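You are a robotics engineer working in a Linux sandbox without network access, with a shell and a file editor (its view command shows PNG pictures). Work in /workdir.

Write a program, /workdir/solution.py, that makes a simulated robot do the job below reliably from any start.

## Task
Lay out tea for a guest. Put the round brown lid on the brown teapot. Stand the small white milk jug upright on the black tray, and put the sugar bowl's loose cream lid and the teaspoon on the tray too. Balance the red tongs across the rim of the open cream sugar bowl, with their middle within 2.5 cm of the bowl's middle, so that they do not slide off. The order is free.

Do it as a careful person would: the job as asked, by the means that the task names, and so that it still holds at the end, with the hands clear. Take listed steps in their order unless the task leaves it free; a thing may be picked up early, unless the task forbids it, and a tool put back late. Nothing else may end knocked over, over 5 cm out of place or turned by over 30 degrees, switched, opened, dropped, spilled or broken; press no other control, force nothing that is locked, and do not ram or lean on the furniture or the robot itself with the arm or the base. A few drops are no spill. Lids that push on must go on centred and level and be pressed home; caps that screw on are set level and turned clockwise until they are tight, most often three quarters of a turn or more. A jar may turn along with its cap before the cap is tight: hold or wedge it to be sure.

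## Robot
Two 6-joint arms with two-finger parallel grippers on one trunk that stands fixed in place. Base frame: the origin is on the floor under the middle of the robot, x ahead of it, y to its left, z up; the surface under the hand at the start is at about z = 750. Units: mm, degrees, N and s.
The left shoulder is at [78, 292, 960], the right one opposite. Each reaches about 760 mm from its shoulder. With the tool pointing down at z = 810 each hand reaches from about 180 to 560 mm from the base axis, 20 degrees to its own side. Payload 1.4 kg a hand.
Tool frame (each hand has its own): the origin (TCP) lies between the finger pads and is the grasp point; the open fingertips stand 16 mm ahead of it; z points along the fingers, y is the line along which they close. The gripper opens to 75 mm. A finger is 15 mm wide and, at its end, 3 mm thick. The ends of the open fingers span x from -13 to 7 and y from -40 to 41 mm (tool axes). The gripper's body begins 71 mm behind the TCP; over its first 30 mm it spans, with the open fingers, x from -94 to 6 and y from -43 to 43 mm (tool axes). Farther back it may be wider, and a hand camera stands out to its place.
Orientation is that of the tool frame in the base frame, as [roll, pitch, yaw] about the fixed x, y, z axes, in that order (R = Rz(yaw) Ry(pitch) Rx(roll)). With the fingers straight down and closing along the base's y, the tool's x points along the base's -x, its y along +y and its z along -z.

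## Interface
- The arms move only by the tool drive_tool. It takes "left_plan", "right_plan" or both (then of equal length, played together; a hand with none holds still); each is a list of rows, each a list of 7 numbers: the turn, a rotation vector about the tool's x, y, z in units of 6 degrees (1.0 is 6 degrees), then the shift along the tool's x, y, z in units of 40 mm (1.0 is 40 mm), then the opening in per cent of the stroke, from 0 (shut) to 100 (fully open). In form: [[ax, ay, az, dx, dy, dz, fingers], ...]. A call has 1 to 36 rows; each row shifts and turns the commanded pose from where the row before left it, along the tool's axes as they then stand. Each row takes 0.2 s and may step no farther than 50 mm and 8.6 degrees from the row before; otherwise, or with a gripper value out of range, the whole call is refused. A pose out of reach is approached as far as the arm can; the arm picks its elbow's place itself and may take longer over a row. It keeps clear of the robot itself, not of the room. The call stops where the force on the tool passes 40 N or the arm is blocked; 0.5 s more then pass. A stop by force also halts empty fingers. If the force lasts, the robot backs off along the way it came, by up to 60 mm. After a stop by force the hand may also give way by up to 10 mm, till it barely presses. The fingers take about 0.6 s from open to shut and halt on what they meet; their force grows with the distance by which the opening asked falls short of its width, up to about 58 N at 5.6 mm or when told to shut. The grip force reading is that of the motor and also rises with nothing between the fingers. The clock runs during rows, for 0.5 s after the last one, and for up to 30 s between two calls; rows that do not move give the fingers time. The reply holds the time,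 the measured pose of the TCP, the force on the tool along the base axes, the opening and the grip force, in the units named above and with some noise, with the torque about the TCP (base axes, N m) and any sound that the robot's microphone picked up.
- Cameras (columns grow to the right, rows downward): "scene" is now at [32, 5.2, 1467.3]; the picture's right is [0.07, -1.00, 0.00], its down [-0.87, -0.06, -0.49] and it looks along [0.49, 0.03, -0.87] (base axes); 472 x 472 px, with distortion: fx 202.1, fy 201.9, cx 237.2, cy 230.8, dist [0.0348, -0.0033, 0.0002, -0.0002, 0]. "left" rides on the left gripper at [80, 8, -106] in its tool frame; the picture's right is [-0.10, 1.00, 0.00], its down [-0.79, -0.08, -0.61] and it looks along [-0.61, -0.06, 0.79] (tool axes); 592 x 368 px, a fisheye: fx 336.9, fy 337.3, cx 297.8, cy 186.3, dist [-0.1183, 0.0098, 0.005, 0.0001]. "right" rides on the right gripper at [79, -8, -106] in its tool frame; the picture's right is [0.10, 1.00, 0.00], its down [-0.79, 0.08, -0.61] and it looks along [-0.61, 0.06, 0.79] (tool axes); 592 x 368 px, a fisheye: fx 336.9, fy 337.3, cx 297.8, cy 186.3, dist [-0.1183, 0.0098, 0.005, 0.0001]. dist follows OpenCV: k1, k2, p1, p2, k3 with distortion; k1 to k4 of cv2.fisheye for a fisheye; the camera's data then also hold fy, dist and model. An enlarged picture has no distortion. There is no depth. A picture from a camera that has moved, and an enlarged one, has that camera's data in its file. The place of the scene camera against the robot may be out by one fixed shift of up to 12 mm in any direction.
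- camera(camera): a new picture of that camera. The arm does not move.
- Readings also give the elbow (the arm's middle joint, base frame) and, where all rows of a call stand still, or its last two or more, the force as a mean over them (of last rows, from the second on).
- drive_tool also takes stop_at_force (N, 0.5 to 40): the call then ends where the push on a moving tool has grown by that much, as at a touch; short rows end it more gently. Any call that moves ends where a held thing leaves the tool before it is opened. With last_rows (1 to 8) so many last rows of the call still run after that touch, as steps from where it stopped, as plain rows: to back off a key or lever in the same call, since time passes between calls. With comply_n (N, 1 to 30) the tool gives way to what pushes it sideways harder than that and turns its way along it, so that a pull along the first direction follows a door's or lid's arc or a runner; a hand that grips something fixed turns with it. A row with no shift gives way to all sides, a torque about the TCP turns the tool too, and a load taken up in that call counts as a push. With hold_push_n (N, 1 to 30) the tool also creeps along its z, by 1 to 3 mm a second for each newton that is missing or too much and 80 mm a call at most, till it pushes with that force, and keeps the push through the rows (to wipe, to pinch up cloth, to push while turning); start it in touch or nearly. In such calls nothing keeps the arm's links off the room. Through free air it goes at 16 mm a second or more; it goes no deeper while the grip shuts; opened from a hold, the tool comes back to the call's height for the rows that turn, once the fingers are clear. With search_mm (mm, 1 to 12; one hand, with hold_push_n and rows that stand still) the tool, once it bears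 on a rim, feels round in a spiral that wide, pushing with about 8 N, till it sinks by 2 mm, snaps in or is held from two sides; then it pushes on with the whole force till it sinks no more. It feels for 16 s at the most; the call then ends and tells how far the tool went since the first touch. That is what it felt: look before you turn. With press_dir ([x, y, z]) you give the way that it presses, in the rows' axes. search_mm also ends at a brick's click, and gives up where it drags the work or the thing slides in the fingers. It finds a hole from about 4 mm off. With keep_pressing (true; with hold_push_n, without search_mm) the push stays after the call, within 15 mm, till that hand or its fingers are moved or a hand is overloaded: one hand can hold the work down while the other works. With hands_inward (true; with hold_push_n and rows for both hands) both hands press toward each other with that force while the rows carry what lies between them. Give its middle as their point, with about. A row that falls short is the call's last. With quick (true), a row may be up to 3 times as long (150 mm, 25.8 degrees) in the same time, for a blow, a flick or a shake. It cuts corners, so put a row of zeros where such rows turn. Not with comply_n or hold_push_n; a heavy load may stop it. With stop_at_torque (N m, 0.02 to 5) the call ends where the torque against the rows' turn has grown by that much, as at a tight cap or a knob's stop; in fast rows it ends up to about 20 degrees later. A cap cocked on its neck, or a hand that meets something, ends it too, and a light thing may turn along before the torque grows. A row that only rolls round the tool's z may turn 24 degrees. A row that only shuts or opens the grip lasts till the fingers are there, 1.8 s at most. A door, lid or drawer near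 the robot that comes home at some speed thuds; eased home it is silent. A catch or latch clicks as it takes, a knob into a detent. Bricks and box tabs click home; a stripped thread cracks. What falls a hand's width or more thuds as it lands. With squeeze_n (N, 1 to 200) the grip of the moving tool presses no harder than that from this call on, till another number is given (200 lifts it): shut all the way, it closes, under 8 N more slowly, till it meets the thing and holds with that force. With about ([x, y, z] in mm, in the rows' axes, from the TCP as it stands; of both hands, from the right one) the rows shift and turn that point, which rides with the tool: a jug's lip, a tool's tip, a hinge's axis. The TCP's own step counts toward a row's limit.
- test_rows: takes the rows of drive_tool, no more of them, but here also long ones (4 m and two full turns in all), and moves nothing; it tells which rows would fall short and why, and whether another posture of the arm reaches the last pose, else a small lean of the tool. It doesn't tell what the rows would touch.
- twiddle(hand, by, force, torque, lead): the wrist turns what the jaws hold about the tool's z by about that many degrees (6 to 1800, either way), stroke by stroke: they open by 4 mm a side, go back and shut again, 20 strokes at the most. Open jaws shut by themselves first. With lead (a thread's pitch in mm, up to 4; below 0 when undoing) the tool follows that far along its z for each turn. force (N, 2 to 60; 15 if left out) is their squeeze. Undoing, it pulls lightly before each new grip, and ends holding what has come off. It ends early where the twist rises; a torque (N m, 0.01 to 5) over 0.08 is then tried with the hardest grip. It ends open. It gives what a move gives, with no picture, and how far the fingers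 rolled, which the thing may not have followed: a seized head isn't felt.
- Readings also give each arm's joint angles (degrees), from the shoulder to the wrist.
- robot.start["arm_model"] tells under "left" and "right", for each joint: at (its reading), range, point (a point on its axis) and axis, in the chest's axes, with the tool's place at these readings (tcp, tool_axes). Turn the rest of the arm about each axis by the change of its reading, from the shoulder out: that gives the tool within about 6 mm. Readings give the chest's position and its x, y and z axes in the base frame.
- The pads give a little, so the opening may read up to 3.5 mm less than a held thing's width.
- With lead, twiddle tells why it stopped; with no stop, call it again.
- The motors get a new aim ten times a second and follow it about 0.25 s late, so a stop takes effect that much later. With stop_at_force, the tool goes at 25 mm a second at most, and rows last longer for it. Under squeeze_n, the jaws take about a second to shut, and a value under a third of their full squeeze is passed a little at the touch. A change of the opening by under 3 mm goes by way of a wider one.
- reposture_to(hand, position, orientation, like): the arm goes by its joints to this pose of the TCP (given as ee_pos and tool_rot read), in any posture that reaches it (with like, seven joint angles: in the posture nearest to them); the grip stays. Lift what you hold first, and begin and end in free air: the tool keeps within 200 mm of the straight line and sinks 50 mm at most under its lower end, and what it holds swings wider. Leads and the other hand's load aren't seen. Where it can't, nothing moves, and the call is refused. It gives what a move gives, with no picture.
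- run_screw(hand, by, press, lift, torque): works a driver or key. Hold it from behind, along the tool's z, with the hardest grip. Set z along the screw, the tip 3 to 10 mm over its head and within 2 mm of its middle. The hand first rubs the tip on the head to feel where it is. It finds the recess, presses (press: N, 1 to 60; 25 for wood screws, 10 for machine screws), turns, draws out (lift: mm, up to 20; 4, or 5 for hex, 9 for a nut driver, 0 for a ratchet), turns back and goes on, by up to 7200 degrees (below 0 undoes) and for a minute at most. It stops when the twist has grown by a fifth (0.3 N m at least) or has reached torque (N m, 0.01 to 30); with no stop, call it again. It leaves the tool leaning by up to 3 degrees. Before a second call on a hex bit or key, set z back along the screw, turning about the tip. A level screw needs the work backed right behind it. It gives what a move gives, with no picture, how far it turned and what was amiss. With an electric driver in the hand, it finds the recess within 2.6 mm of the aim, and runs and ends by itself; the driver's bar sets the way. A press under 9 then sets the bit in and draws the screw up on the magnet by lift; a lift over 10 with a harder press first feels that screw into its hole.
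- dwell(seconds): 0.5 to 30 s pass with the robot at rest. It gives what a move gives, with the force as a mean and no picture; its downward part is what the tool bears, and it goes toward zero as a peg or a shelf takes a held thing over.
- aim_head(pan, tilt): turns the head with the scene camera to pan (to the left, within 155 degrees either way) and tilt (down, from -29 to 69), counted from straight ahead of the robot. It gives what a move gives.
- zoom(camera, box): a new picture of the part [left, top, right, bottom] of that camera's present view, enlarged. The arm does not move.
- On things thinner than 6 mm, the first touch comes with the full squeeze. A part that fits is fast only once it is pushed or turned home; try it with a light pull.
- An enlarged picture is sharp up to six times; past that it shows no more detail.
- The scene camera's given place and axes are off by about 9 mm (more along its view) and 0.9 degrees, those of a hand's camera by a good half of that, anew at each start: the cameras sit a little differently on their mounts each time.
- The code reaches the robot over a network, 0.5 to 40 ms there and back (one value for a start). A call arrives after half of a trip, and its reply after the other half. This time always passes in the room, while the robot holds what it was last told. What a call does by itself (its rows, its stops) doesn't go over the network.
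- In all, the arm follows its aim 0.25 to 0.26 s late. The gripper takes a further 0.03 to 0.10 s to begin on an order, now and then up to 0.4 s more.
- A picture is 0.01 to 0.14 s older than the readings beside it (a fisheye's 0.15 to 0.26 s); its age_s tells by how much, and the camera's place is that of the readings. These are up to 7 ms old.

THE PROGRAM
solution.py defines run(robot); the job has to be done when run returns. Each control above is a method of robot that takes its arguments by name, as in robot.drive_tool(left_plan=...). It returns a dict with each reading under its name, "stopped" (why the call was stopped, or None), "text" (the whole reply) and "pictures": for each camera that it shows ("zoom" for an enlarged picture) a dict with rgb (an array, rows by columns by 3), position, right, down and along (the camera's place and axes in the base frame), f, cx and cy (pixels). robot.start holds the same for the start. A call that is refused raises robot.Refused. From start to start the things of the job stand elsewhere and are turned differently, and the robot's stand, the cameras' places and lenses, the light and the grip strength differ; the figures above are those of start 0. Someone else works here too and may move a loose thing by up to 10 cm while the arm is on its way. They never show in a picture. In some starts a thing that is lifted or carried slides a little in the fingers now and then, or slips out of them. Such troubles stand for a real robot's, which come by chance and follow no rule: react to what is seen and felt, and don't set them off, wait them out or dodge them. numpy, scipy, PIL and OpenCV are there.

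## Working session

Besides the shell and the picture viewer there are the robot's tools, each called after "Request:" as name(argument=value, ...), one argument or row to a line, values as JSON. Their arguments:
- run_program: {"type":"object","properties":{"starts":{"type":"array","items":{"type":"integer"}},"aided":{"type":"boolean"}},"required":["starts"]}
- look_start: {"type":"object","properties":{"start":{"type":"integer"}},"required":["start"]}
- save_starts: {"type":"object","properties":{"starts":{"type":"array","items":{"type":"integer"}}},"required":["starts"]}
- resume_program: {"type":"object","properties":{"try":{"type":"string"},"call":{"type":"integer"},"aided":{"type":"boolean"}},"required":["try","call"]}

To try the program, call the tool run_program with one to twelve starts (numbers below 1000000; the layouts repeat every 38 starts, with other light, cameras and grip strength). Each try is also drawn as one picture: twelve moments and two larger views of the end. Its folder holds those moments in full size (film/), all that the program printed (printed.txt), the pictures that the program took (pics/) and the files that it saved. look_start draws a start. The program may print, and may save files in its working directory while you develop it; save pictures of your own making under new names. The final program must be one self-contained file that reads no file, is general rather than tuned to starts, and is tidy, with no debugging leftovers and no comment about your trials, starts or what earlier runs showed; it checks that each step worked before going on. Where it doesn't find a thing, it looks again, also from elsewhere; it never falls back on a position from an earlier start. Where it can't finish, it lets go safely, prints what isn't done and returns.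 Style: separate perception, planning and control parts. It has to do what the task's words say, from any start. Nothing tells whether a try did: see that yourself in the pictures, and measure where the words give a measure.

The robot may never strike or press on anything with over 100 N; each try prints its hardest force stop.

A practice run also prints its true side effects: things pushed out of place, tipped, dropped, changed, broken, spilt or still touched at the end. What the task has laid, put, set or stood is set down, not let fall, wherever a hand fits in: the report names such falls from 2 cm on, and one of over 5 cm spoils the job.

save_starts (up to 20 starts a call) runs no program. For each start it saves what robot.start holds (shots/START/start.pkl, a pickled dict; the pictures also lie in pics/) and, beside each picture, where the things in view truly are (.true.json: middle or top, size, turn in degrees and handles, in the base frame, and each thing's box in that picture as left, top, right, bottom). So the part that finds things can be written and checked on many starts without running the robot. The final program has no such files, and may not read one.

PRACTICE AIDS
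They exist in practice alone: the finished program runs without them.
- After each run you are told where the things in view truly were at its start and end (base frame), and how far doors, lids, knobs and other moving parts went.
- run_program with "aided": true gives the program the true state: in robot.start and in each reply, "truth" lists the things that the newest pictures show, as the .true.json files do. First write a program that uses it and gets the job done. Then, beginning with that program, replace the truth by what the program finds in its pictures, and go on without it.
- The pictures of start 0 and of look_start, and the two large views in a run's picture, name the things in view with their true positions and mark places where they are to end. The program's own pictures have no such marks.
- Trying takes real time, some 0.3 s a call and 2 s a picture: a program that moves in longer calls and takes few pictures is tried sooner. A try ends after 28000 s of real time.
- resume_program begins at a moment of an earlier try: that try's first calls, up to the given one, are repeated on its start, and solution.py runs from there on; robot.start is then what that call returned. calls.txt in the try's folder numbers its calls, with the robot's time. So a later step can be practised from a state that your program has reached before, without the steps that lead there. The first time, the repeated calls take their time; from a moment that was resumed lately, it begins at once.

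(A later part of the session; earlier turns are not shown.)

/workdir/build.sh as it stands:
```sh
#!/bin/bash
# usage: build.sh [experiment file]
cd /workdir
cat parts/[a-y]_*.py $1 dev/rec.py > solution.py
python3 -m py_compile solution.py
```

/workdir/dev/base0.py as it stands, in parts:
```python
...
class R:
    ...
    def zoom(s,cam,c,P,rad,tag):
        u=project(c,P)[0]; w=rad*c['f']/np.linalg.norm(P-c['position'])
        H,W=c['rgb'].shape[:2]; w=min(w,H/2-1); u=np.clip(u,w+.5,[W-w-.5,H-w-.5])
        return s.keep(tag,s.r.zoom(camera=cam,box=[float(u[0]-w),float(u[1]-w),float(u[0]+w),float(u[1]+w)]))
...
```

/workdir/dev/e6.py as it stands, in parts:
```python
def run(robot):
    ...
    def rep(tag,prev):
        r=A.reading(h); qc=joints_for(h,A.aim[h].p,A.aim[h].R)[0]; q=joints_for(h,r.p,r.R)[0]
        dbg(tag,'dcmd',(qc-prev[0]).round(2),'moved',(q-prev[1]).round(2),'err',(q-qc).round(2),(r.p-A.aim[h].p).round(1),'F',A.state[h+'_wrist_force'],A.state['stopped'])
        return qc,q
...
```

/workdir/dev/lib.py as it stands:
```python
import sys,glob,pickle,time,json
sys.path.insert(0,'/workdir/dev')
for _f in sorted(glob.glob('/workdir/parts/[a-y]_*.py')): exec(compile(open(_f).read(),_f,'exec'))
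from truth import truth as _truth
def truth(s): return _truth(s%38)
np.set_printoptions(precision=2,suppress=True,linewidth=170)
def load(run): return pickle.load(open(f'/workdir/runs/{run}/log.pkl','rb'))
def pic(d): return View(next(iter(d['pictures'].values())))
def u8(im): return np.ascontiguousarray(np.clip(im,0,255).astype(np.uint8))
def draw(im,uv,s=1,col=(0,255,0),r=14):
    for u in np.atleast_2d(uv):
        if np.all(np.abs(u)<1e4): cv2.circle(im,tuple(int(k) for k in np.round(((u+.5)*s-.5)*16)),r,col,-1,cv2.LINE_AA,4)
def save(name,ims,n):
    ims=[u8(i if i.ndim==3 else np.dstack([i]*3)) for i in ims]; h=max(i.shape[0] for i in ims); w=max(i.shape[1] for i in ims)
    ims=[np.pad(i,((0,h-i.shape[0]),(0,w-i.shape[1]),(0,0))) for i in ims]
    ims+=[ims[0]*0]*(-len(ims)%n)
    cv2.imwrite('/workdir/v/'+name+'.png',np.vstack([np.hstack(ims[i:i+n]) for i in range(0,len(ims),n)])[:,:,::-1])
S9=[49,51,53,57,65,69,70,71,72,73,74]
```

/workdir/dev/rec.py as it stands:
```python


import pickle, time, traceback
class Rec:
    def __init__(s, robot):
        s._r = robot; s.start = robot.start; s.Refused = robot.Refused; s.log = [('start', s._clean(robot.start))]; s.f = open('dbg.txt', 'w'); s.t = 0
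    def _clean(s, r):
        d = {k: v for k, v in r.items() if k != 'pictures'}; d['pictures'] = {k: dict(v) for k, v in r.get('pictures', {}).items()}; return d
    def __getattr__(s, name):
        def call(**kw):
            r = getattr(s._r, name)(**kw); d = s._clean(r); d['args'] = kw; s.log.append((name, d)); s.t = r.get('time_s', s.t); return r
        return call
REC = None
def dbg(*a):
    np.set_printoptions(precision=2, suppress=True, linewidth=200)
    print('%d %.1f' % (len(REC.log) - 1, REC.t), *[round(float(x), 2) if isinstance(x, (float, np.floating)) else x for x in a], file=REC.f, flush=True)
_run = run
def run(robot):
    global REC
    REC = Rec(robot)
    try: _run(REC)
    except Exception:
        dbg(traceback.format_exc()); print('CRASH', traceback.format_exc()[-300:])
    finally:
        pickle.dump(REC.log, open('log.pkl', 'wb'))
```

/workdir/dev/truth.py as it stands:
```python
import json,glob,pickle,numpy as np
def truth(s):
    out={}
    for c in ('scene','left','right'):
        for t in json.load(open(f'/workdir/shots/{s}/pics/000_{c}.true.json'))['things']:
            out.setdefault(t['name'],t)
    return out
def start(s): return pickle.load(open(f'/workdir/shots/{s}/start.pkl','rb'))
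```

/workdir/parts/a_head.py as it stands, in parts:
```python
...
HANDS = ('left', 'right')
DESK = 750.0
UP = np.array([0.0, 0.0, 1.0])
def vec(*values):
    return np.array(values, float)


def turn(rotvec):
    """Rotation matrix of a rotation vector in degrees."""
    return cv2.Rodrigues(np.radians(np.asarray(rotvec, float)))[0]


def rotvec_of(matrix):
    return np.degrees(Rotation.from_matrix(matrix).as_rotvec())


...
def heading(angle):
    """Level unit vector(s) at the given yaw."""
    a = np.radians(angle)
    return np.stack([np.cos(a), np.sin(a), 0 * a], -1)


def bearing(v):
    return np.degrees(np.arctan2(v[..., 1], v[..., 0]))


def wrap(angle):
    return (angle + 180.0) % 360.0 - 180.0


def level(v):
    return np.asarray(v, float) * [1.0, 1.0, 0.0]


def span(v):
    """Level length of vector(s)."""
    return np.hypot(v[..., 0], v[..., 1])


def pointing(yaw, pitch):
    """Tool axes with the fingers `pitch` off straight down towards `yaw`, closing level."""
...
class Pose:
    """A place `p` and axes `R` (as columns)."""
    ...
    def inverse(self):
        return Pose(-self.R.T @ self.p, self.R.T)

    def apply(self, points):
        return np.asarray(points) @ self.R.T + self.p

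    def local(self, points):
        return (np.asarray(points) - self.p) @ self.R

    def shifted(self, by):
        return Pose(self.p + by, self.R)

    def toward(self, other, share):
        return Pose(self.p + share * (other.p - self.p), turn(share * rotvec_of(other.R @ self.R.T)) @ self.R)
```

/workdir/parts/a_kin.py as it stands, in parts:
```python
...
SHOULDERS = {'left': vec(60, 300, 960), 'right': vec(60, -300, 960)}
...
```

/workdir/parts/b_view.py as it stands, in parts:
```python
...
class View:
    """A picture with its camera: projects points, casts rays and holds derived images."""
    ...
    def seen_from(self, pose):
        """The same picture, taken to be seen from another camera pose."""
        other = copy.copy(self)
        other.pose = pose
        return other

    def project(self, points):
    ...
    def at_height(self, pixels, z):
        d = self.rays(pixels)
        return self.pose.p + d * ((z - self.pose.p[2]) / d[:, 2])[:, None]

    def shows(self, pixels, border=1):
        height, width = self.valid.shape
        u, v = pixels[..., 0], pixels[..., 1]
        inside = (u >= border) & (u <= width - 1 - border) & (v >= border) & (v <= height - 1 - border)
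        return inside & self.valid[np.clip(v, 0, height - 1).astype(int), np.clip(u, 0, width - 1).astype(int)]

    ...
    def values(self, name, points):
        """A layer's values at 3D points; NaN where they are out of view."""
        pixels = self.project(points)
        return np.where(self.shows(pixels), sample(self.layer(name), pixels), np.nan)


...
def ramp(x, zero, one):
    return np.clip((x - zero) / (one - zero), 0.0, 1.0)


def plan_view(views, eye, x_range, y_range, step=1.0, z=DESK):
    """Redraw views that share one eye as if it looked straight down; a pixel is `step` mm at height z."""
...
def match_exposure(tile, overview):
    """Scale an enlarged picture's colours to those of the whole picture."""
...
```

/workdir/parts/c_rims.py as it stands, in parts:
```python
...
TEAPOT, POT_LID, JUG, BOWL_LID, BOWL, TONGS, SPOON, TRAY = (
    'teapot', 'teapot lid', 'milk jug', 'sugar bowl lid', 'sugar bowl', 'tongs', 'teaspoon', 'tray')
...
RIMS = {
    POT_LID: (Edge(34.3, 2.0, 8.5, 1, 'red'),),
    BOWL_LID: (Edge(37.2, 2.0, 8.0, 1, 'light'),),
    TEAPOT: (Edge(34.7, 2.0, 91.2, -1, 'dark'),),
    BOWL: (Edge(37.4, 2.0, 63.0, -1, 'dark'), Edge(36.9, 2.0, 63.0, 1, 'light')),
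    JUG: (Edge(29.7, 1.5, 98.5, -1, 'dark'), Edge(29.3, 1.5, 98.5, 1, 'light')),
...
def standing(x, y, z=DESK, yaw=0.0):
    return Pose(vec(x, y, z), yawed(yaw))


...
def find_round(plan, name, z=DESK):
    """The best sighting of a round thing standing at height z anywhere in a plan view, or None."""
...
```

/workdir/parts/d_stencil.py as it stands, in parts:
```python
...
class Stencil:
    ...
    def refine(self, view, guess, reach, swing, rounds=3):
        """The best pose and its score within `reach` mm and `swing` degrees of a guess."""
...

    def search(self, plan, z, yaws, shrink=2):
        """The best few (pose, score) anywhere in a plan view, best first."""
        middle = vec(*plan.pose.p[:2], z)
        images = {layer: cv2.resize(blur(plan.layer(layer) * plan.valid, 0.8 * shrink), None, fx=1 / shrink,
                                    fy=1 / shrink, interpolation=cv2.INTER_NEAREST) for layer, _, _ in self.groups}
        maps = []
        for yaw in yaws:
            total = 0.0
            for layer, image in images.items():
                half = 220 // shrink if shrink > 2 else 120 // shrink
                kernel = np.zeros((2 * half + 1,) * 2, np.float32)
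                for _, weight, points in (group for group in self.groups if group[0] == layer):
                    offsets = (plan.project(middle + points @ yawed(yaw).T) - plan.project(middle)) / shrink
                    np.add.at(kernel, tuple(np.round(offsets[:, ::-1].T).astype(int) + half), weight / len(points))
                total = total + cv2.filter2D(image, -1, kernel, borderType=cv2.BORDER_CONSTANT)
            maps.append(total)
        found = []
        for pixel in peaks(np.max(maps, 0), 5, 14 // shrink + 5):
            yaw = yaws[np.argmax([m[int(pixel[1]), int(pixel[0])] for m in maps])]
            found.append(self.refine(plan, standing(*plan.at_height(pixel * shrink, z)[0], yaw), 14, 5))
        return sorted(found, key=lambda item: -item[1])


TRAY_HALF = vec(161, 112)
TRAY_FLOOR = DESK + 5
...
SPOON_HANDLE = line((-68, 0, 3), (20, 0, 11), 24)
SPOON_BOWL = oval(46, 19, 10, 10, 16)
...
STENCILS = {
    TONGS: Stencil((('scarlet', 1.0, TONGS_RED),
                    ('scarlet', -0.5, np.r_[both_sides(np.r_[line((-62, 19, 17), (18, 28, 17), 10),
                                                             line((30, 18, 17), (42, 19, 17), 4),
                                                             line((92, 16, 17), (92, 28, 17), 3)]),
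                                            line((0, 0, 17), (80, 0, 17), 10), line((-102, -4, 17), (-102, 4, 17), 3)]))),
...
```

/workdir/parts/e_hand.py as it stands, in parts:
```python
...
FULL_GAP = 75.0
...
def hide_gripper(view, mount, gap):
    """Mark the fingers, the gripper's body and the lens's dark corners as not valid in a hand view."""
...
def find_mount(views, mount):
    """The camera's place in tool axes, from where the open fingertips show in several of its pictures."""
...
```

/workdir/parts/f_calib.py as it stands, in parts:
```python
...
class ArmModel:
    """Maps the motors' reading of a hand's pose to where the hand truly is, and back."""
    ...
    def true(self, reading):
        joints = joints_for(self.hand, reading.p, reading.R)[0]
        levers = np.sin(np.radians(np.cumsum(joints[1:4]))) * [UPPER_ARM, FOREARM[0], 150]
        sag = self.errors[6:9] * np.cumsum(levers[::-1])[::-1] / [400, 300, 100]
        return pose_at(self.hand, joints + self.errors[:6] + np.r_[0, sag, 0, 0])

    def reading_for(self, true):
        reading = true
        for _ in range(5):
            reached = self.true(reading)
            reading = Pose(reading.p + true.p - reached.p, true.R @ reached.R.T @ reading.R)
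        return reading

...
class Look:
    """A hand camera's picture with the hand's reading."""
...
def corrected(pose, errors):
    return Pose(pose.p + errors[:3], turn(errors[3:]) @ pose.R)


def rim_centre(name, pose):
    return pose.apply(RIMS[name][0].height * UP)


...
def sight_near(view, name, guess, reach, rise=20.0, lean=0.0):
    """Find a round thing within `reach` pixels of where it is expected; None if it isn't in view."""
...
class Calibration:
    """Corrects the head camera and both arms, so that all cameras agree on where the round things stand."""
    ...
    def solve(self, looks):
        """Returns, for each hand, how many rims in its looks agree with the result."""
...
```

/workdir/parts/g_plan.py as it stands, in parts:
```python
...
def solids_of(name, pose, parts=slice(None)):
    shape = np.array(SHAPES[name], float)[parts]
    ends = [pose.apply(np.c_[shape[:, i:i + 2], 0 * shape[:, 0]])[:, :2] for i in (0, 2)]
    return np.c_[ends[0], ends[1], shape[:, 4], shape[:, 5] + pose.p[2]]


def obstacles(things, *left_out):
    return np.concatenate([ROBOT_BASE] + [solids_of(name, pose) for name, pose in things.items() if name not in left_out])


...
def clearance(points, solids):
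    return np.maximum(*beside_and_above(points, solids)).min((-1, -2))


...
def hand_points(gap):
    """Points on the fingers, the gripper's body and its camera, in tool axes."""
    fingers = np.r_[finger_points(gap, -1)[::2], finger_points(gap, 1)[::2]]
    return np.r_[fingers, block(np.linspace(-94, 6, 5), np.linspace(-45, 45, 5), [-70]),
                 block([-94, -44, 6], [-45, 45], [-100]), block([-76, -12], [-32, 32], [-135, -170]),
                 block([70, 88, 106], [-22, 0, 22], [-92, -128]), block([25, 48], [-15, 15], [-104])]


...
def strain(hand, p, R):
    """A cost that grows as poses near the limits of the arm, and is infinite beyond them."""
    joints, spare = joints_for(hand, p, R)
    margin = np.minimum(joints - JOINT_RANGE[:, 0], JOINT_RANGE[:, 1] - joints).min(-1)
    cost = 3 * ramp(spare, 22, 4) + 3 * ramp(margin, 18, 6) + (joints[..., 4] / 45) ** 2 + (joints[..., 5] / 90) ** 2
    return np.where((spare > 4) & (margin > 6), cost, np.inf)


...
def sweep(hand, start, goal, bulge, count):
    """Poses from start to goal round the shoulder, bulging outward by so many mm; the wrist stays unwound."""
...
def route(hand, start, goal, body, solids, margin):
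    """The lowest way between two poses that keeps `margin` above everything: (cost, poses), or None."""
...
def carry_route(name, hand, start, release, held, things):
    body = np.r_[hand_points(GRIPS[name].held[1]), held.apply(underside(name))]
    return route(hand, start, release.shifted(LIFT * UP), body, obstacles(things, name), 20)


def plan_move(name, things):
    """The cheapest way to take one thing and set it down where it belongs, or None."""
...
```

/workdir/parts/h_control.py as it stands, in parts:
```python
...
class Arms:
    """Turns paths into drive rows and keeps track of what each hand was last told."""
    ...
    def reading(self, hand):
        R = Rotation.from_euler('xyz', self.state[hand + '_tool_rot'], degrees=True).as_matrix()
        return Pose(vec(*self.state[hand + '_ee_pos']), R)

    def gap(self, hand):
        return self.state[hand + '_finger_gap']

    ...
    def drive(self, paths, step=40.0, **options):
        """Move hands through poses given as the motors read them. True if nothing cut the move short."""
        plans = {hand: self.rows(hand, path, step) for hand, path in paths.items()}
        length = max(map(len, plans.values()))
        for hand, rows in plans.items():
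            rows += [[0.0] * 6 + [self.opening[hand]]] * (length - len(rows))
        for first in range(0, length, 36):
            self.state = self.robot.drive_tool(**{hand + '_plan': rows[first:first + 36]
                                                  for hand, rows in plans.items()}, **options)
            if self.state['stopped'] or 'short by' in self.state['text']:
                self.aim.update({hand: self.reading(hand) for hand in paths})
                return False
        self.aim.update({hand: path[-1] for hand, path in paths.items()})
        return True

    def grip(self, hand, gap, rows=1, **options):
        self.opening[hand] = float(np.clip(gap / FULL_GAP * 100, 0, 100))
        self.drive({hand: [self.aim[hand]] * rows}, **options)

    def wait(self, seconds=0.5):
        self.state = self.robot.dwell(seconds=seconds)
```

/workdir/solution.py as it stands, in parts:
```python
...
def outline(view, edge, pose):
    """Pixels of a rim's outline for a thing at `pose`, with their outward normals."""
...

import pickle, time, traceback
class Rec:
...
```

```bash
cd /workdir; python3 - <<'EOF'
s=open('parts/h_control.py').read()
s=s.replace("""                self.aim.update({hand: self.reading(hand) for hand in paths})
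                return False
""","""                for hand, path in paths.items():
                    self.aim[hand] = self.aim_after_stop(hand, path, options)
                return False
""")
s=s.replace("""    def grip(self""","""    def aim_after_stop(self, hand, path, options):
        \"\"\"A touch leaves the command on its line, as far as the tool got; other stops leave it at the tool.\"\"\"
        now, start = self.reading(hand), self.aim[hand]
        if 'stop_at_force' not in options:
            return now
        way = path[-1].p - start.p
        return start.toward(path[-1], (now.p - start.p) @ way / (way @ way))

    def grip(self""")
open('parts/h_control.py','w').write(s)
EOF
cat > parts/e_scene.py <<'EOF'


# ---- The whole desk ----

def on_tray(tray, points, margin=0.0):
    return bool(np.all(np.abs(tray.local(points)[..., :2]) < TRAY_HALF - 4 - margin))


def raised(view, pose, height, by):
    """The pose of a thing seen at `pose` if it truly stands `by` mm higher; `height` is that of what was seen."""
    x, y, _ = view.at_height(view.project(pose.apply(height * UP)), pose.p[2] + height + by)[0]
    return Pose(vec(x, y, pose.p[2] + by), pose.R)


def find_spoon(plan, things):
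    others = np.concatenate([solids_of(name, pose) for name, pose in things.items() if name != TRAY])
    for pose, score in STENCILS[SPOON].search(plan, DESK, np.arange(0, 360, 7.5), count=8):
        points = pose.apply(np.r_[SPOON_HANDLE, SPOON_BOWL])
        if score > 0.6 and clearance(points, others) > -2 and abs(pose.p[1]) < 560 and pose.p[0] < 760:
            return pose
    return None


def read_desk(plan):
    """The poses of all things of the job that a plan view shows."""
    things = {name: seen.pose for name in RIMS if (seen := find_round(plan, name))}
    tray, score = STENCILS[TRAY].search(plan, DESK, np.arange(0, 180, 4.0), shrink=4)[0]
    if score > 0.6:
        things[TRAY] = tray
        for name in (JUG, BOWL_LID):
            if name in things and on_tray(tray, things[name].p):
                things[name] = raised(plan, things[name], RIMS[name][0].height, TRAY_FLOOR - DESK)
    for name, yaw_of in ((TEAPOT, yaw_of_teapot), (JUG, yaw_of_jug)):
        if name in things:
            things[name] = standing(*things[name].p, yaw_of(plan, things[name].p))
    tongs, score = STENCILS[TONGS].search(plan, DESK, np.arange(0, 360, 7.5))[0]
    if score > 0.45:
        things[TONGS] = tongs
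    if spoon := find_spoon(plan, things):
        things[SPOON] = spoon
    return things


def locate(view, name, guess, reach):
    """The pose of a standing thing within about `reach` mm of a guess in a hand view, or None."""
    if name in RIMS:
        pixels = int(reach * view.focal[0] / np.linalg.norm(rim_centre(name, guess) - view.pose.p))
        seen = sight_near(view, name, guess, pixels, rise=4.0, lean=0.5)
        dbg('  locate', name, seen and seen.support, seen and seen.pose.p - guess.p)
        return standing(*seen.pose.p, bearing(guess.R[:, 0])) if seen and seen.support > 0.3 else None
    pose, score = STENCILS[name].refine(view, guess, reach, reach / 2)
    dbg('  locate', name, score, pose.p - guess.p, wrap(bearing(pose.R[:, 0]) - bearing(guess.R[:, 0])))
    return pose if score > 0.4 else None
EOF
sed -i 's/def search(self, plan, z, yaws, shrink=2):/def search(self, plan, z, yaws, shrink=2, count=3):/; s/peaks(np.max(maps, 0), 5, /peaks(np.max(maps, 0), count, /' parts/d_stencil.py
cat > parts/i_job.py <<'EOF'


class Setback(Exception):
    """A step did not go as planned; the desk is to be looked at afresh."""


PARKED = {'left': Pose(vec(220, 480, 1000), pointing(45, 0)), 'right': Pose(vec(220, -480, 1000), pointing(-45, 0))}
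TILES = [(310, y, 215) for y in (-390, -90, 210, 510)] + [(640, y, 225) for y in (-300, 0, 280, 540)]
# Pitch, swing and height of the looks that calibrate a hand.
LOOKS = ((15, -25, 945), (35, 0, 925), (20, 25, 935), (25, -10, 960), (10, 10, 930))


class Worker:
    """Looks and moves in true coordinates, and takes and sets down one thing at a time."""

    def __init__(self, robot):
        self.robot = robot
        self.arms = Arms(robot)
        self.models = {hand: ArmModel(hand) for hand in HANDS}
        self.head = np.zeros(6)
        self.things = {}

    # ---- Looking ----

    def plan_picture(self):
        whole = View(self.robot.camera(camera='scene')['pictures']['scene'])
        views, size = [whole], vec(*whole.rgb.shape[1::-1])
        for x, y, half in TILES:
            half *= whole.focal[0] / np.linalg.norm(vec(x, y, DESK) - whole.pose.p)
            middle = np.clip(whole.project(vec(x, y, DESK)), half + 1, size - half - 1)
            box = np.r_[middle - half, middle + half].tolist()
            views.append(View(self.robot.zoom(camera='scene', box=box)['pictures']['zoom']))
            match_exposure(views[-1], whole)
        camera = corrected(whole.pose, self.head)
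        return plan_view([view.seen_from(camera) for view in views], camera.p, (130, 900), (-560, 720))

    def hand_picture(self, hand):
        self.arms.wait()
        return Look(hand, self.arms.reading(hand), View(self.robot.camera(camera=hand)['pictures'][hand]))

    def look(self, hand):
        look, model = self.hand_picture(hand), self.models[hand]
        hide_gripper(look.view, model.mount, self.arms.gap(hand))
        return look.view.seen_from(model.camera(look.reading))

    def calibrate(self):
        plan = self.plan_picture()
        things = {name: seen.pose for name in RIMS if (seen := find_round(plan, name))}
        calibration, looks = Calibration(plan, things), []
        for hand in HANDS:
            given = View(self.robot.start['pictures'][hand]).pose
            mount = self.start_readings[hand].inverse() @ given
            own = []
            for style in LOOKS[:3]:
                self.arms.drive({hand: look_path(hand, self.arms.aim[hand], mount, style, things)})
                own.append(self.hand_picture(hand))
            self.park(hand)
            calibration.arms[hand].mount = find_mount([look.view for look in own], mount)
            for look in own:
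                hide_gripper(look.view, calibration.arms[hand].mount, FULL_GAP)
            looks += own
        agreed = calibration.solve(looks)
        dbg('calib', agreed, calibration.head, *[a.errors for a in calibration.arms.values()])
        self.models, self.head = calibration.arms, calibration.head

    def survey(self):
        self.things = read_desk(self.plan_picture())
        dbg('survey', {n: np.r_[p.p, bearing(p.R[:, 0])].round(1).tolist() for n, p in self.things.items()})

    # ---- Moving ----

    def where(self, hand):
        return self.models[hand].true(self.arms.reading(hand))

    def follow(self, hand, path, step=30.0):
        if not self.arms.drive({hand: [self.models[hand].reading_for(pose) for pose in path]}, step):
            raise Setback('the %s arm was stopped: %s' % (hand, self.arms.state['stopped'] or 'out of reach'))

    def park(self, *hands):
        self.arms.drive({hand: [Pose(*pose) for pose in zip(*sweep(hand, self.arms.aim[hand], PARKED[hand], 0, 8))][1:]
                         for hand in hands})

    def travel(self, hand, goal):
        """Move an empty hand to a pose over the things."""
        way = route(hand, self.where(hand), goal, hand_points(FULL_GAP), obstacles(self.things), 35)
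        if way is None:
            raise Setback('no way for the %s hand' % hand)
        self.follow(hand, way[1][2::2] + [goal], 45)

    def approach(self, hand, goal, tolerance):
        """Come down to a pose in ever smaller steps, making up for the joints' give as it shows."""
        want = self.models[hand].reading_for(goal)
        for tries in range(7):
            now, aim = self.arms.reading(hand), self.arms.aim[hand]
            miss, twist = want.p - now.p, rotvec_of(want.R @ now.R.T)
            dbg('    miss', miss, twist)
            if span(miss) < tolerance and -tolerance < miss[2] < 2 * tolerance and np.abs(twist).max() < 1.5:
                break
            if miss[2] < -5 * tolerance:
                miss[2] *= 0.8
            if not self.arms.drive({hand: [Pose(aim.p + miss, turn(0.7 * twist) @ aim.R)]}, 15):
                raise Setback('the %s hand met something' % hand)

    def touch_down(self, hand, z):
        """Lower the hand, which should touch at TCP height z, till it does. Returns how far above z that is."""
        for _ in range(3):
            before = self.where(hand).p[2]
            lag = self.arms.reading(hand).p[2] - self.arms.aim[hand].p[2]
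            depth = before - z + 20 - lag
            self.arms.drive({hand: [self.arms.aim[hand].shifted(-depth * UP)]}, 3, stop_at_force=7)
            now = self.where(hand).p[2]
            dbg('    touch', before - z, now - z, bool(self.arms.state['stopped']), self.arms.state[hand + '_wrist_force'])
            if now < z + 3 or before - now < 1:
                break
        return now - z

    def rise(self, hand, by):
        now, aim = self.arms.reading(hand), self.arms.aim[hand]
        self.arms.drive({hand: [Pose(vec(*aim.p[:2], now.p[2] + by + 5), aim.R)]}, 12)

    # ---- Taking and setting down ----

    def refind(self, hand, name, reach):
        found = locate(self.look(hand), name, self.things[name], reach)
        if found is None:
            raise Setback('the %s is not where it was' % name)
        self.things[name] = found
        return found

    def take(self, plan):
        """Grasp and lift a thing; returns its pose in the tool's axes."""
        name, hand, grip = plan.name, plan.hand, GRIPS[plan.name]
        offset = self.things[name].inverse() @ plan.grasp
        self.arms.opening[hand] = grip.gap / FULL_GAP * 100
        self.travel(hand, plan.grasp.shifted((HOVER + 10) * UP))
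        grasp = self.refind(hand, name, 25) @ offset
        self.approach(hand, grasp.shifted(22 * UP), 3)
        grasp = self.refind(hand, name, 10) @ offset
        if name == SPOON:
            self.approach(hand, grasp.shifted(7 * UP), 1.5)
            self.touch_down(hand, grasp.p[2] - 1)
        else:
            self.approach(hand, grasp, 1.2)
        self.refind(hand, name, 8)
        held = self.where(hand).inverse() @ self.things[name]
        dbg('pad at', held.apply(grip.point))
        self.arms.grip(hand, 0, squeeze_n=30)
        dbg('gap', self.arms.gap(hand), self.arms.state[hand + '_gripper_force'])
        held = held.shifted(vec(0, -held.apply(grip.point)[1], 0))
        self.rise(hand, LIFT)
        return self.check_held(hand, name, held)

    def check_held(self, hand, name, held, view=None):
        view = view or self.look(hand)
        dbg('gap', self.arms.gap(hand), self.arms.state[hand + '_gripper_force'])
        if not GRIPS[name].held[0] < self.arms.gap(hand) < GRIPS[name].held[1]:
            raise Setback('the %s is not in the hand' % name)
        if name in RIMS:
            tool = self.where(hand)
            seen = sight_near(view, name, tool @ held, 20, rise=5, lean=5)
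            if seen and seen.support > 0.3:
                new = tool.inverse() @ seen.pose
                dbg('held', seen.support, new.apply(GRIPS[name].point), 'tilt', rotvec_of(new.R @ held.R.T))
                return new
        return held

    def put(self, plan, held):
        name, hand = plan.name, plan.hand
        goal = plan.release @ plan.grasp.inverse() @ self.things[name]
        release = goal @ held.inverse()
        way = carry_route(name, hand, self.where(hand), release, held, self.things)
        if way is None:
            raise Setback('no way to carry the %s' % name)
        self.follow(hand, way[1][1:], 25)
        view = self.look(hand)
        held = self.check_held(hand, name, held, view)
        support = {POT_LID: TEAPOT, TONGS: BOWL}.get(name)
        if support:
            found = locate(view, support, self.things[support], 20)
            if found:
                goal = goal.shifted(found.p - self.things[support].p)
        release = goal @ held.inverse()
        self.approach(hand, release.shifted(12 * UP), 0.8 if name == POT_LID else 3)
        if support:
            view = self.look(hand)
            self.check_held(hand, name, held, view)
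            locate(view, support, found or self.things[support], 8)
        self.touch_down(hand, release.p[2])
        dbg('off', self.where(hand).p - release.p)
        self.look(hand)
        self.arms.grip(hand, GRIPS[name].gap)
        self.things[name] = goal
        self.rise(hand, 50)
        self.look(hand)

    def withdraw(self, hand):
        way = route(hand, self.where(hand), PARKED[hand], hand_points(FULL_GAP), obstacles(self.things), 35)
        self.arms.drive({hand: [self.models[hand].reading_for(pose) for pose in way[1][2::2]] + [PARKED[hand]]}, 45)


def look_path(hand, start, mount, style, things):
    """The way to the pose of the given style from which the hand's camera has most rims in clear view."""
    pitch, swing, z = style
    rims = np.array([rim_centre(name, pose) for name, pose in things.items()])
    best = None
    for angle in np.arange(-45, 56, 5.0) * (1 if hand == 'right' else -1):
        for radius in range(300, 561, 20):
            pose = Pose(level(SHOULDERS[hand]) + radius * heading(angle) + z * UP, pointing(angle + swing, pitch))
            seen = (pose @ mount).local(rims)
            distance = np.linalg.norm(seen, axis=1)
            u, v = np.degrees(np.arctan2(seen[:, :2].T, seen[:, 2]))
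            clear = np.maximum(ramp(v, 2, -6), ramp(np.abs(u), 14, 6) * ramp(v, 20, 12))
            score = (clear * ramp(v, -32, -22) * ramp(np.abs(u), 52, 40) * ramp(distance, 600, 300)).sum()
            score -= 0.2 * strain(hand, pose.p, pose.R)
            if best is None or score > best[0]:
                best = score, pose
    return [Pose(*pose) for pose in zip(*sweep(hand, start, best[1], 0, 6))][1:]


def run(robot):
    w = Worker(robot)
    w.start_readings = dict(w.arms.aim)
    w.arms.opening = dict.fromkeys(HANDS, 100.0)
    w.arms.drive({hand: [PARKED[hand]] for hand in HANDS})
    robot.aim_head(pan=8, tilt=56)
    w.calibrate()
    w.survey()
    for name in (POT_LID, BOWL_LID, SPOON, JUG, TONGS):
        plan = plan_move(name, w.things)
        dbg('PLAN', name, plan.hand, plan.cost, np.degrees(np.arcsin(-plan.grasp.R[2, 0])), plan.grasp.p, plan.release.p)
        try:
            w.put(plan, w.take(plan))
        except Setback as why:
            dbg('SETBACK', why)
            w.arms.grip(plan.hand, 75)
            w.rise(plan.hand, 50)
        w.withdraw(plan.hand)
    w.survey()
EOF
./build.sh
```

```text
(no output)
```

Request:
run_program(
  starts=[1],
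  aided=true,
)

```text
start 1: the program ran to its end; ended at 211 s after 180 calls; force stops 0; side effects: none; picture: runs/011_start1/film.png
truly, at the start (base frame, mm): teapot lid middle [594.0, 215.0, 770.0], turned 63.0 degrees; teapot middle [636.0, 390.0, 797.0], turned -94.0 degrees; milk jug middle [571.0, -52.0, 800.0], turned 175.0 degrees; tea tray top [410.0, -270.0, 755.0], turned -90.0 degrees; sugar bowl lid middle [530.0, 67.0, 768.0], turned -153.0 degrees; teaspoon middle [325.0, -16.0, 757.0], turned -54.0 degrees; tongs middle [451.0, 282.0, 765.0], turned -90.0 degrees; sugar bowl middle [295.0, 130.0, 782.0], turned 0.0 degrees; leather tray middle [410.0, -270.0, 761.0], turned -90.0 degrees; top desk drawer middle [459.0, 80.0, 613.0], slid to 0.0 (shut 0.0, open 360.0); mobile phone middle [613.0, 579.0, 755.0], turned -84.0 degrees
truly, at the end (base frame, mm): teapot lid middle [638.0, 389.0, 857.0], turned 39.0 degrees; teapot middle [636.0, 390.0, 797.0], turned -94.0 degrees; milk jug middle [571.0, -52.0, 800.0], turned 175.0 degrees; tea tray top [410.0, -270.0, 755.0], turned -90.0 degrees; sugar bowl lid middle [387.0, -209.0, 773.0], turned 176.0 degrees; teaspoon middle [396.0, -304.0, 762.0], turned 158.0 degrees; tongs middle [306.0, 128.0, 824.0], turned -35.0 degrees; sugar bowl middle [295.0, 130.0, 782.0], turned 0.0 degrees; leather tray middle [410.0, -270.0, 761.0], turned -90.0 degrees; tea bag middle [547.0, -510.0, 760.0]
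truly, parts that move: top desk drawer slides from 0 (shut) to 360 (open) mm: 0 at the start, 0 to 0 on the way, 0 at the end; kettle lid turns from 0 (shut) to 80 (open) degrees: 0 at the start, 0 to 0 on the way, 0 at the end; kettle switch turns from 0 (shut) to 14 (open) degrees: 0 at the start, 0 to 0 on the way, 0 at the end; desk light switch rocker turns from -7 (shut) to 7 (open) degrees: 7 at the start, 7 to 7 on the way, 7 at the end; kettle lid button slides from 0 (shut) to 3 (open) mm: -0 at the start, -0 to -0 on the way, -0 at the end; earbud case lid turns from 0 (shut) to 100 (open) degrees: -0 at the start, -0 to -0 on the way, -0 at the end; middle desk drawer slides from 0 (shut) to 360 (open) mm: 0 at the start, 0 to 0 on the way, 0 at the end
```

```bash
cd /workdir; cat runs/011_start1/dbg.txt | sed 's/  */ /g' | cut -d' ' -f1,3- | cut -c1-420
```

```text
31 calib {'left': 12, 'right': 11} [ -2.91 -11.67 -6.62 -0.2 -0.32 -1.34] [ 0.2 -0.47 -0.32 -0.54 0.4 1.71 0.25 0.1 0.48 -0.54 -0.16 -0. ] [-0.33 -0.29 0.53 -1.21 -0.09 2.51 0.18 0.11 0.46 -0.35 -0.31 -0.01]
40 survey {'teapot lid': [599.8, 215.3, 750.0, 0.0], 'sugar bowl lid': [534.8, 67.0, 750.0, 0.0], 'teapot': [643.7, 388.2, 750.0, -96.0], 'sugar bowl': [298.7, 131.9, 750.0, 0.0], 'milk jug': [594.1, -54.3, 750.0, 177.0], 'tray': [410.9, -271.3, 750.0, 89.9], 'tongs': [448.2, 285.3, 750.0, -90.6], 'teaspoon': [329.3, -16.4, 750.0, -55.6]}
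40 PLAN teapot lid left 2.36 40.0 [594.27 211.95 790.66] [637.38 387.21 878.16]
43 locate teapot lid 0.5 [-0.65 3.65 -0.62]
43 miss [ 2.63 3.96 -38.65] [0.21 0.33 0.39]
44 miss [-2.47 2.16 -8.15] [ 0.08 -0.08 0.03]
45 miss [-1.27 1.16 -1.85] [ 0.2 0.33 -0.01]
47 locate teapot lid 0.69 [0.27 2.21 0.36]
47 miss [ -1.03 3.3 -23.39] [ 0.13 0.3 -0.08]
48 miss [-1.93 0.1 -6.09] [ 0.11 0.51 -0.21]
49 miss [ 1.87 -1.1 2.01] [-0.06 -0.15 -0.09]
50 miss [ 1.57 -1. 3.11] [-0.17 -0.44 -0.18]
51 miss [ 0.27 -0.7 1.51] [-0.08 -0.28 -0.16]
53 locate teapot lid 0.62 [ 0.81 -0.45 0.47]
53 pad at [-1.54 -1.57 8.67]
54 gap 18.9 29.5
57 gap 18.9 29.2
57 held 0.69 [ 1.45 -0.26 8.12] tilt [-0.48 0.57 0.4 ]
60 gap 18.9 29.4
60 held 0.71 [ 1.34 -0.32 8.13] tilt [ 0. 0.54 -0.01]
60 locate teapot 0.58 [-1.51 4.15 -4.24]
60 miss [ 2.61 6.04 -17.73] [-0.19 -0.92 -0.21]
61 miss [-1.79 1.74 -5.83] [ 0.22 -0.47 0.08]
62 miss [-0.69 -0.76 3.37] [ 0.11 -0.18 -0.08]
63 miss [-0.79 -0.46 3.27] [ 0.11 -0.18 -0.08]
64 miss [-0.69 -0.66 3.07] [ 0.11 -0.18 -0.08]
65 miss [ 0.51 -0.16 2.77] [ 0.05 -0.39 0.15]
66 miss [ 0.31 -0.16 0.47] [ 0.03 -0.19 0.15]
68 gap 18.9 29.0
68 held 0.57 [ 1.15 -0.29 8.19] tilt [ 0.03 -0.1 -0.02]
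68 locate teapot 0.64 [-0.07 -2.08 2.99]
69 touch 11.52 8.32 True [0.3, -0.4, 1.3]
70 touch 8.32 8.22 True [-2.2, -0.1, -0.3]
70 off [3.95 0.77 8.22]
77 PLAN sugar bowl lid left 3.58 35.0 [529.66 69.49 788.19] [ 389.89 -206.49 793.19]
80 locate sugar bowl lid 0.4 [0.4 0.55 1.8 ]
80 miss [ -0.45 4.29 -35.13] [0.03 0.28 0.01]
81 miss [-2.65 2.49 -9.73] [ 0.18 0.55 -0.09]
82 miss [-0.35 -1.01 -0.83] [0.06 0.16 0.26]
84 locate sugar bowl lid 0.62 [0.82 2.36 0. ]
84 miss [ 0.33 1.3 -22.63] [0.06 0.16 0.26]
85 miss [-0.97 -1.7 -4.63] [-0.06 0.11 -0.09]
86 miss [-0.07 -0.4 0.27] [-0.02 0.2 0.01]
88 locate sugar bowl lid 0.46 [-3.23 1.71 3.71]
88 pad at [ 0.41 -0.33 4.62]
89 gap 18.8 30.7
92 gap 18.8 30.4
92 held 0.39 [-1.77 0.25 5.01] tilt [ 2.5 -1.86 -1.76]
95 gap 18.8 30.4
95 held 0.56 [-0.91 0.05 6.86] tilt [-2.68 0.09 1.76]
95 miss [ -0.98 -0.36 -16.85] [-2. 2.69 -0.03]
96 miss [ 2.02 -0.36 -0.65] [-0.79 1.15 0.21]
97 touch 12.65 0.36 True [0.7, -0.4, 0.1]
97 off [-0.61 -1.39 0.36]
104 PLAN teaspoon right 4.61 10.0 [328.06 -14.58 767.85] [ 394.86 -312.23 772.85]
107 locate teaspoon 0.89 [-5.32 3.01 0. ] 1.25
107 miss [ -6.17 9.31 -30.3 ] [-0.17 0.57 1.28]
108 miss [ 0.03 0.51 -5.4 ] [ 0.62 -0.09 0.01]
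109 miss [-2.77 -4.89 -2.9 ] [-0.65 0.37 0. ]
110 miss [0.73 0.31 1.1 ] [ 0.04 -0.12 0.06]
112 locate teaspoon 0.57 [0.67 2.44 0. ] 5.62
112 miss [ 1.31 2.55 -13.88] [ 0.08 -0.06 5.69]
113 miss [ 0.61 0.95 -3.88] [ 0.14 -0.13 2.07]
114 miss [-0.59 -0.55 0.52] [-0.06 -0.04 0.6 ]
115 touch 7.48 1.03 True [-0.3, 0.3, 0.3]
117 locate teaspoon 0.44 [-0.44 1.56 0. ] -1.0
117 pad at [-1.2 0.55 10.24]
118 gap 5.7 31.2
121 gap 5.7 30.7
124 gap 5.7 31.0
124 miss [ -1.27 -0.77 -14.53] [-0.77 0.7 -0.42]
125 miss [-3.97 0.63 -2.33] [-0.33 0.75 -0.25]
126 miss [1.13 0.43 0.97] [0.14 0.04 0.06]
127 touch 11.05 -2.17 True [0.1, 0.4, 0.5]
127 off [ 0.73 -1.43 -2.17]
134 PLAN milk jug right 5.25 35.0 [588.57 -55.77 836.19] [ 459.76 -274.01 841.19]
137 locate milk jug 0.28 [ 7.37 -7.02 -1.33]
137 SETBACK the milk jug is not where it was
140 PLAN tongs left 2.51 5.0 [448.36 298.2 773.96] [294.72 134.68 832.96]
143 locate tongs 0.61 [-1.39 -6.71 0. ] 0.0
143 miss [ 0.19 -2.51 -36.79] [-0.11 0.66 0.29]
144 miss [-4.61 -0.31 -7.69] [-0.1 0.76 0.28]
145 miss [0.09 0.99 0.11] [-0.13 0.16 0.34]
147 locate tongs 0.66 [-0.22 4. 0. ] 0.0
147 miss [ 0.17 4.56 -21.27] [-0.15 0.07 0.25]
148 miss [-0.93 2.66 -5.77] [-0.15 0.07 0.25]
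149 miss [ 1.27 0.16 -0.27] [ 0.24 -0.35 -0.21]
150 miss [-0.13 -0.34 1.43] [ 0.26 0.25 -0.27]
152 locate tongs 0.68 [-0.67 -1.78 0. ] 1.0
152 pad at [-2.22 -1.02 8.67]
153 gap 13.3 30.6
156 gap 13.3 29.9
159 gap 13.3 30.1
159 locate sugar bowl 0.51 [ 1. -4.16 3.02]
159 miss [ 3.32 -0.71 -8.77] [-0.03 -0.36 0.78]
160 miss [-1.38 1.69 -6.27] [0.38 0.84 0.15]
161 miss [ 1.22 -1.01 1.03] [-0.1 0.2 0.15]
163 gap 13.3 30.3
163 locate sugar bowl 0.53 [ 0.17 1. -0.47]
164 touch 10.97 -1.97 True [0.3, 0.8, 0.4]
164 off [-2.39 0.88 -1.97]
180 survey {'sugar bowl lid': [388.5, -209.5, 755.0, 0.0], 'teapot': [447.7, -355.0, 750.0, 129.0], 'milk jug': [594.1, -54.2, 750.0, 177.0], 'tray': [410.9, -272.7, 750.0, 89.9], 'tongs': [325.6, 134.7, 750.0, -35.6], 'teaspoon': [541.1, 540.7, 750.0, 84.4]}
```

View /workdir/runs/011_start1/film.png

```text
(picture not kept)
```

```bash
cd /workdir/dev; cat > replay.py <<'EOF'
"""replay a run's own solution.py on its log; collects hand views and plan views -> /tmp/rp_RUN.pkl"""
import sys,os,pickle,types,numpy as np
def replay(run):
    f=f'/tmp/rp_{run}.pkl'
    if os.path.exists(f): return pickle.load(open(f,'rb'))
    L=pickle.load(open(f'/workdir/runs/{run}/log.pkl','rb')); src=open(f'/workdir/runs/{run}/solution.py').read()
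    src=src[:src.index('import pickle, time, traceback')]
    m=types.ModuleType('sol'); sys.modules['sol']=m; m.dbg=lambda *a:None; exec(compile(src,'sol','exec'),m.__dict__)
    class Fake:
        i=0; start=L[0][1]; Refused=type('Refused',(Exception,),{})
        def __getattr__(s,n):
            def call(**kw):
                s.i+=1; assert L[s.i][0]==n,(s.i,n,L[s.i][0]); return L[s.i][1]
            return call
    F=Fake(); out=[]; pp=lambda p:(p.p,p.R)
    look=m.Worker.look
    def look2(w,hand):
        v=look(w,hand); out.append(dict(i=F.i,kind='hand',hand=hand,pose=pp(v.pose),tool=pp(w.where(hand)),mount=pp(w.models[hand].mount),gap=w.arms.gap(hand),things={n:pp(p) for n,p in w.things.items()},truth=L[F.i][1].get('truth'))); return v
    m.Worker.look=look2
    plan=m.Worker.plan_picture
    def plan2(w):
        i=F.i+1; v=plan(w); out.append(dict(i=i,kind='plan',head=w.head.copy(),things={n:pp(p) for n,p in w.things.items()},truth=L[i][1].get('truth'))); return v
    m.Worker.plan_picture=plan2
    try: m.run(F)
    except Exception as e: print('replay ended',repr(e))
    pickle.dump(out,open(f,'wb')); return out
EOF
cat >> lib.py <<'EOF'
def dbg(*a): pass
from replay import replay
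def views(run,kind):
    L=load(run)
    for o in replay(run):
        if o['kind']!=kind: continue
        o=dict(o); o['things']={n:Pose(*p) for n,p in o['things'].items()}
        if kind=='hand':
            v=pic(L[o['i']][1]); hide_gripper(v,Pose(*o['mount']),o['gap']); o['view']=v.seen_from(Pose(*o['pose'])); o['tool']=Pose(*o['tool'])
        else:
            ov=pic(L[o['i']][1]); T=[pic(d) for t,d in L[o['i']+1:o['i']+9]]
            for t in T: match_exposure(t,ov)
            cam=corrected(ov.pose,o['head']); o['view']=plan_view([v.seen_from(cam) for v in T+[ov]],cam.p,(130,900),(-560,720))
        yield o
EOF
cat > hv.py <<'EOF'
from lib import *
run=sys.argv[1]; want=list(map(int,sys.argv[2:])); ims=[]
for o in views(run,'hand'):
    if want and o['i'] not in want: continue
    v=o['view']; im=u8((v.rgb/255)**.8*255+~v.valid[...,None]*vec(0,0,30))
    for n,p in o['things'].items():
        if n in RIMS: draw(im,outline(v,RIMS[n][0],p)[0][::3],r=10)
        elif n!=TRAY: draw(im,v.project(p.apply(STENCILS[n].groups[0][2]))[::2],r=10)
    cv2.putText(im,str(o['i']),(80,20),0,.6,(0,255,255)); ims.append(im[:290,70:520])
save('a',ims,4)
EOF
python3 hv.py 011_start1 43 53 57 60 68 72 76 80 84 88 92 95 107 117 121 137 143 152 163 166
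```

```text
(no output)
```

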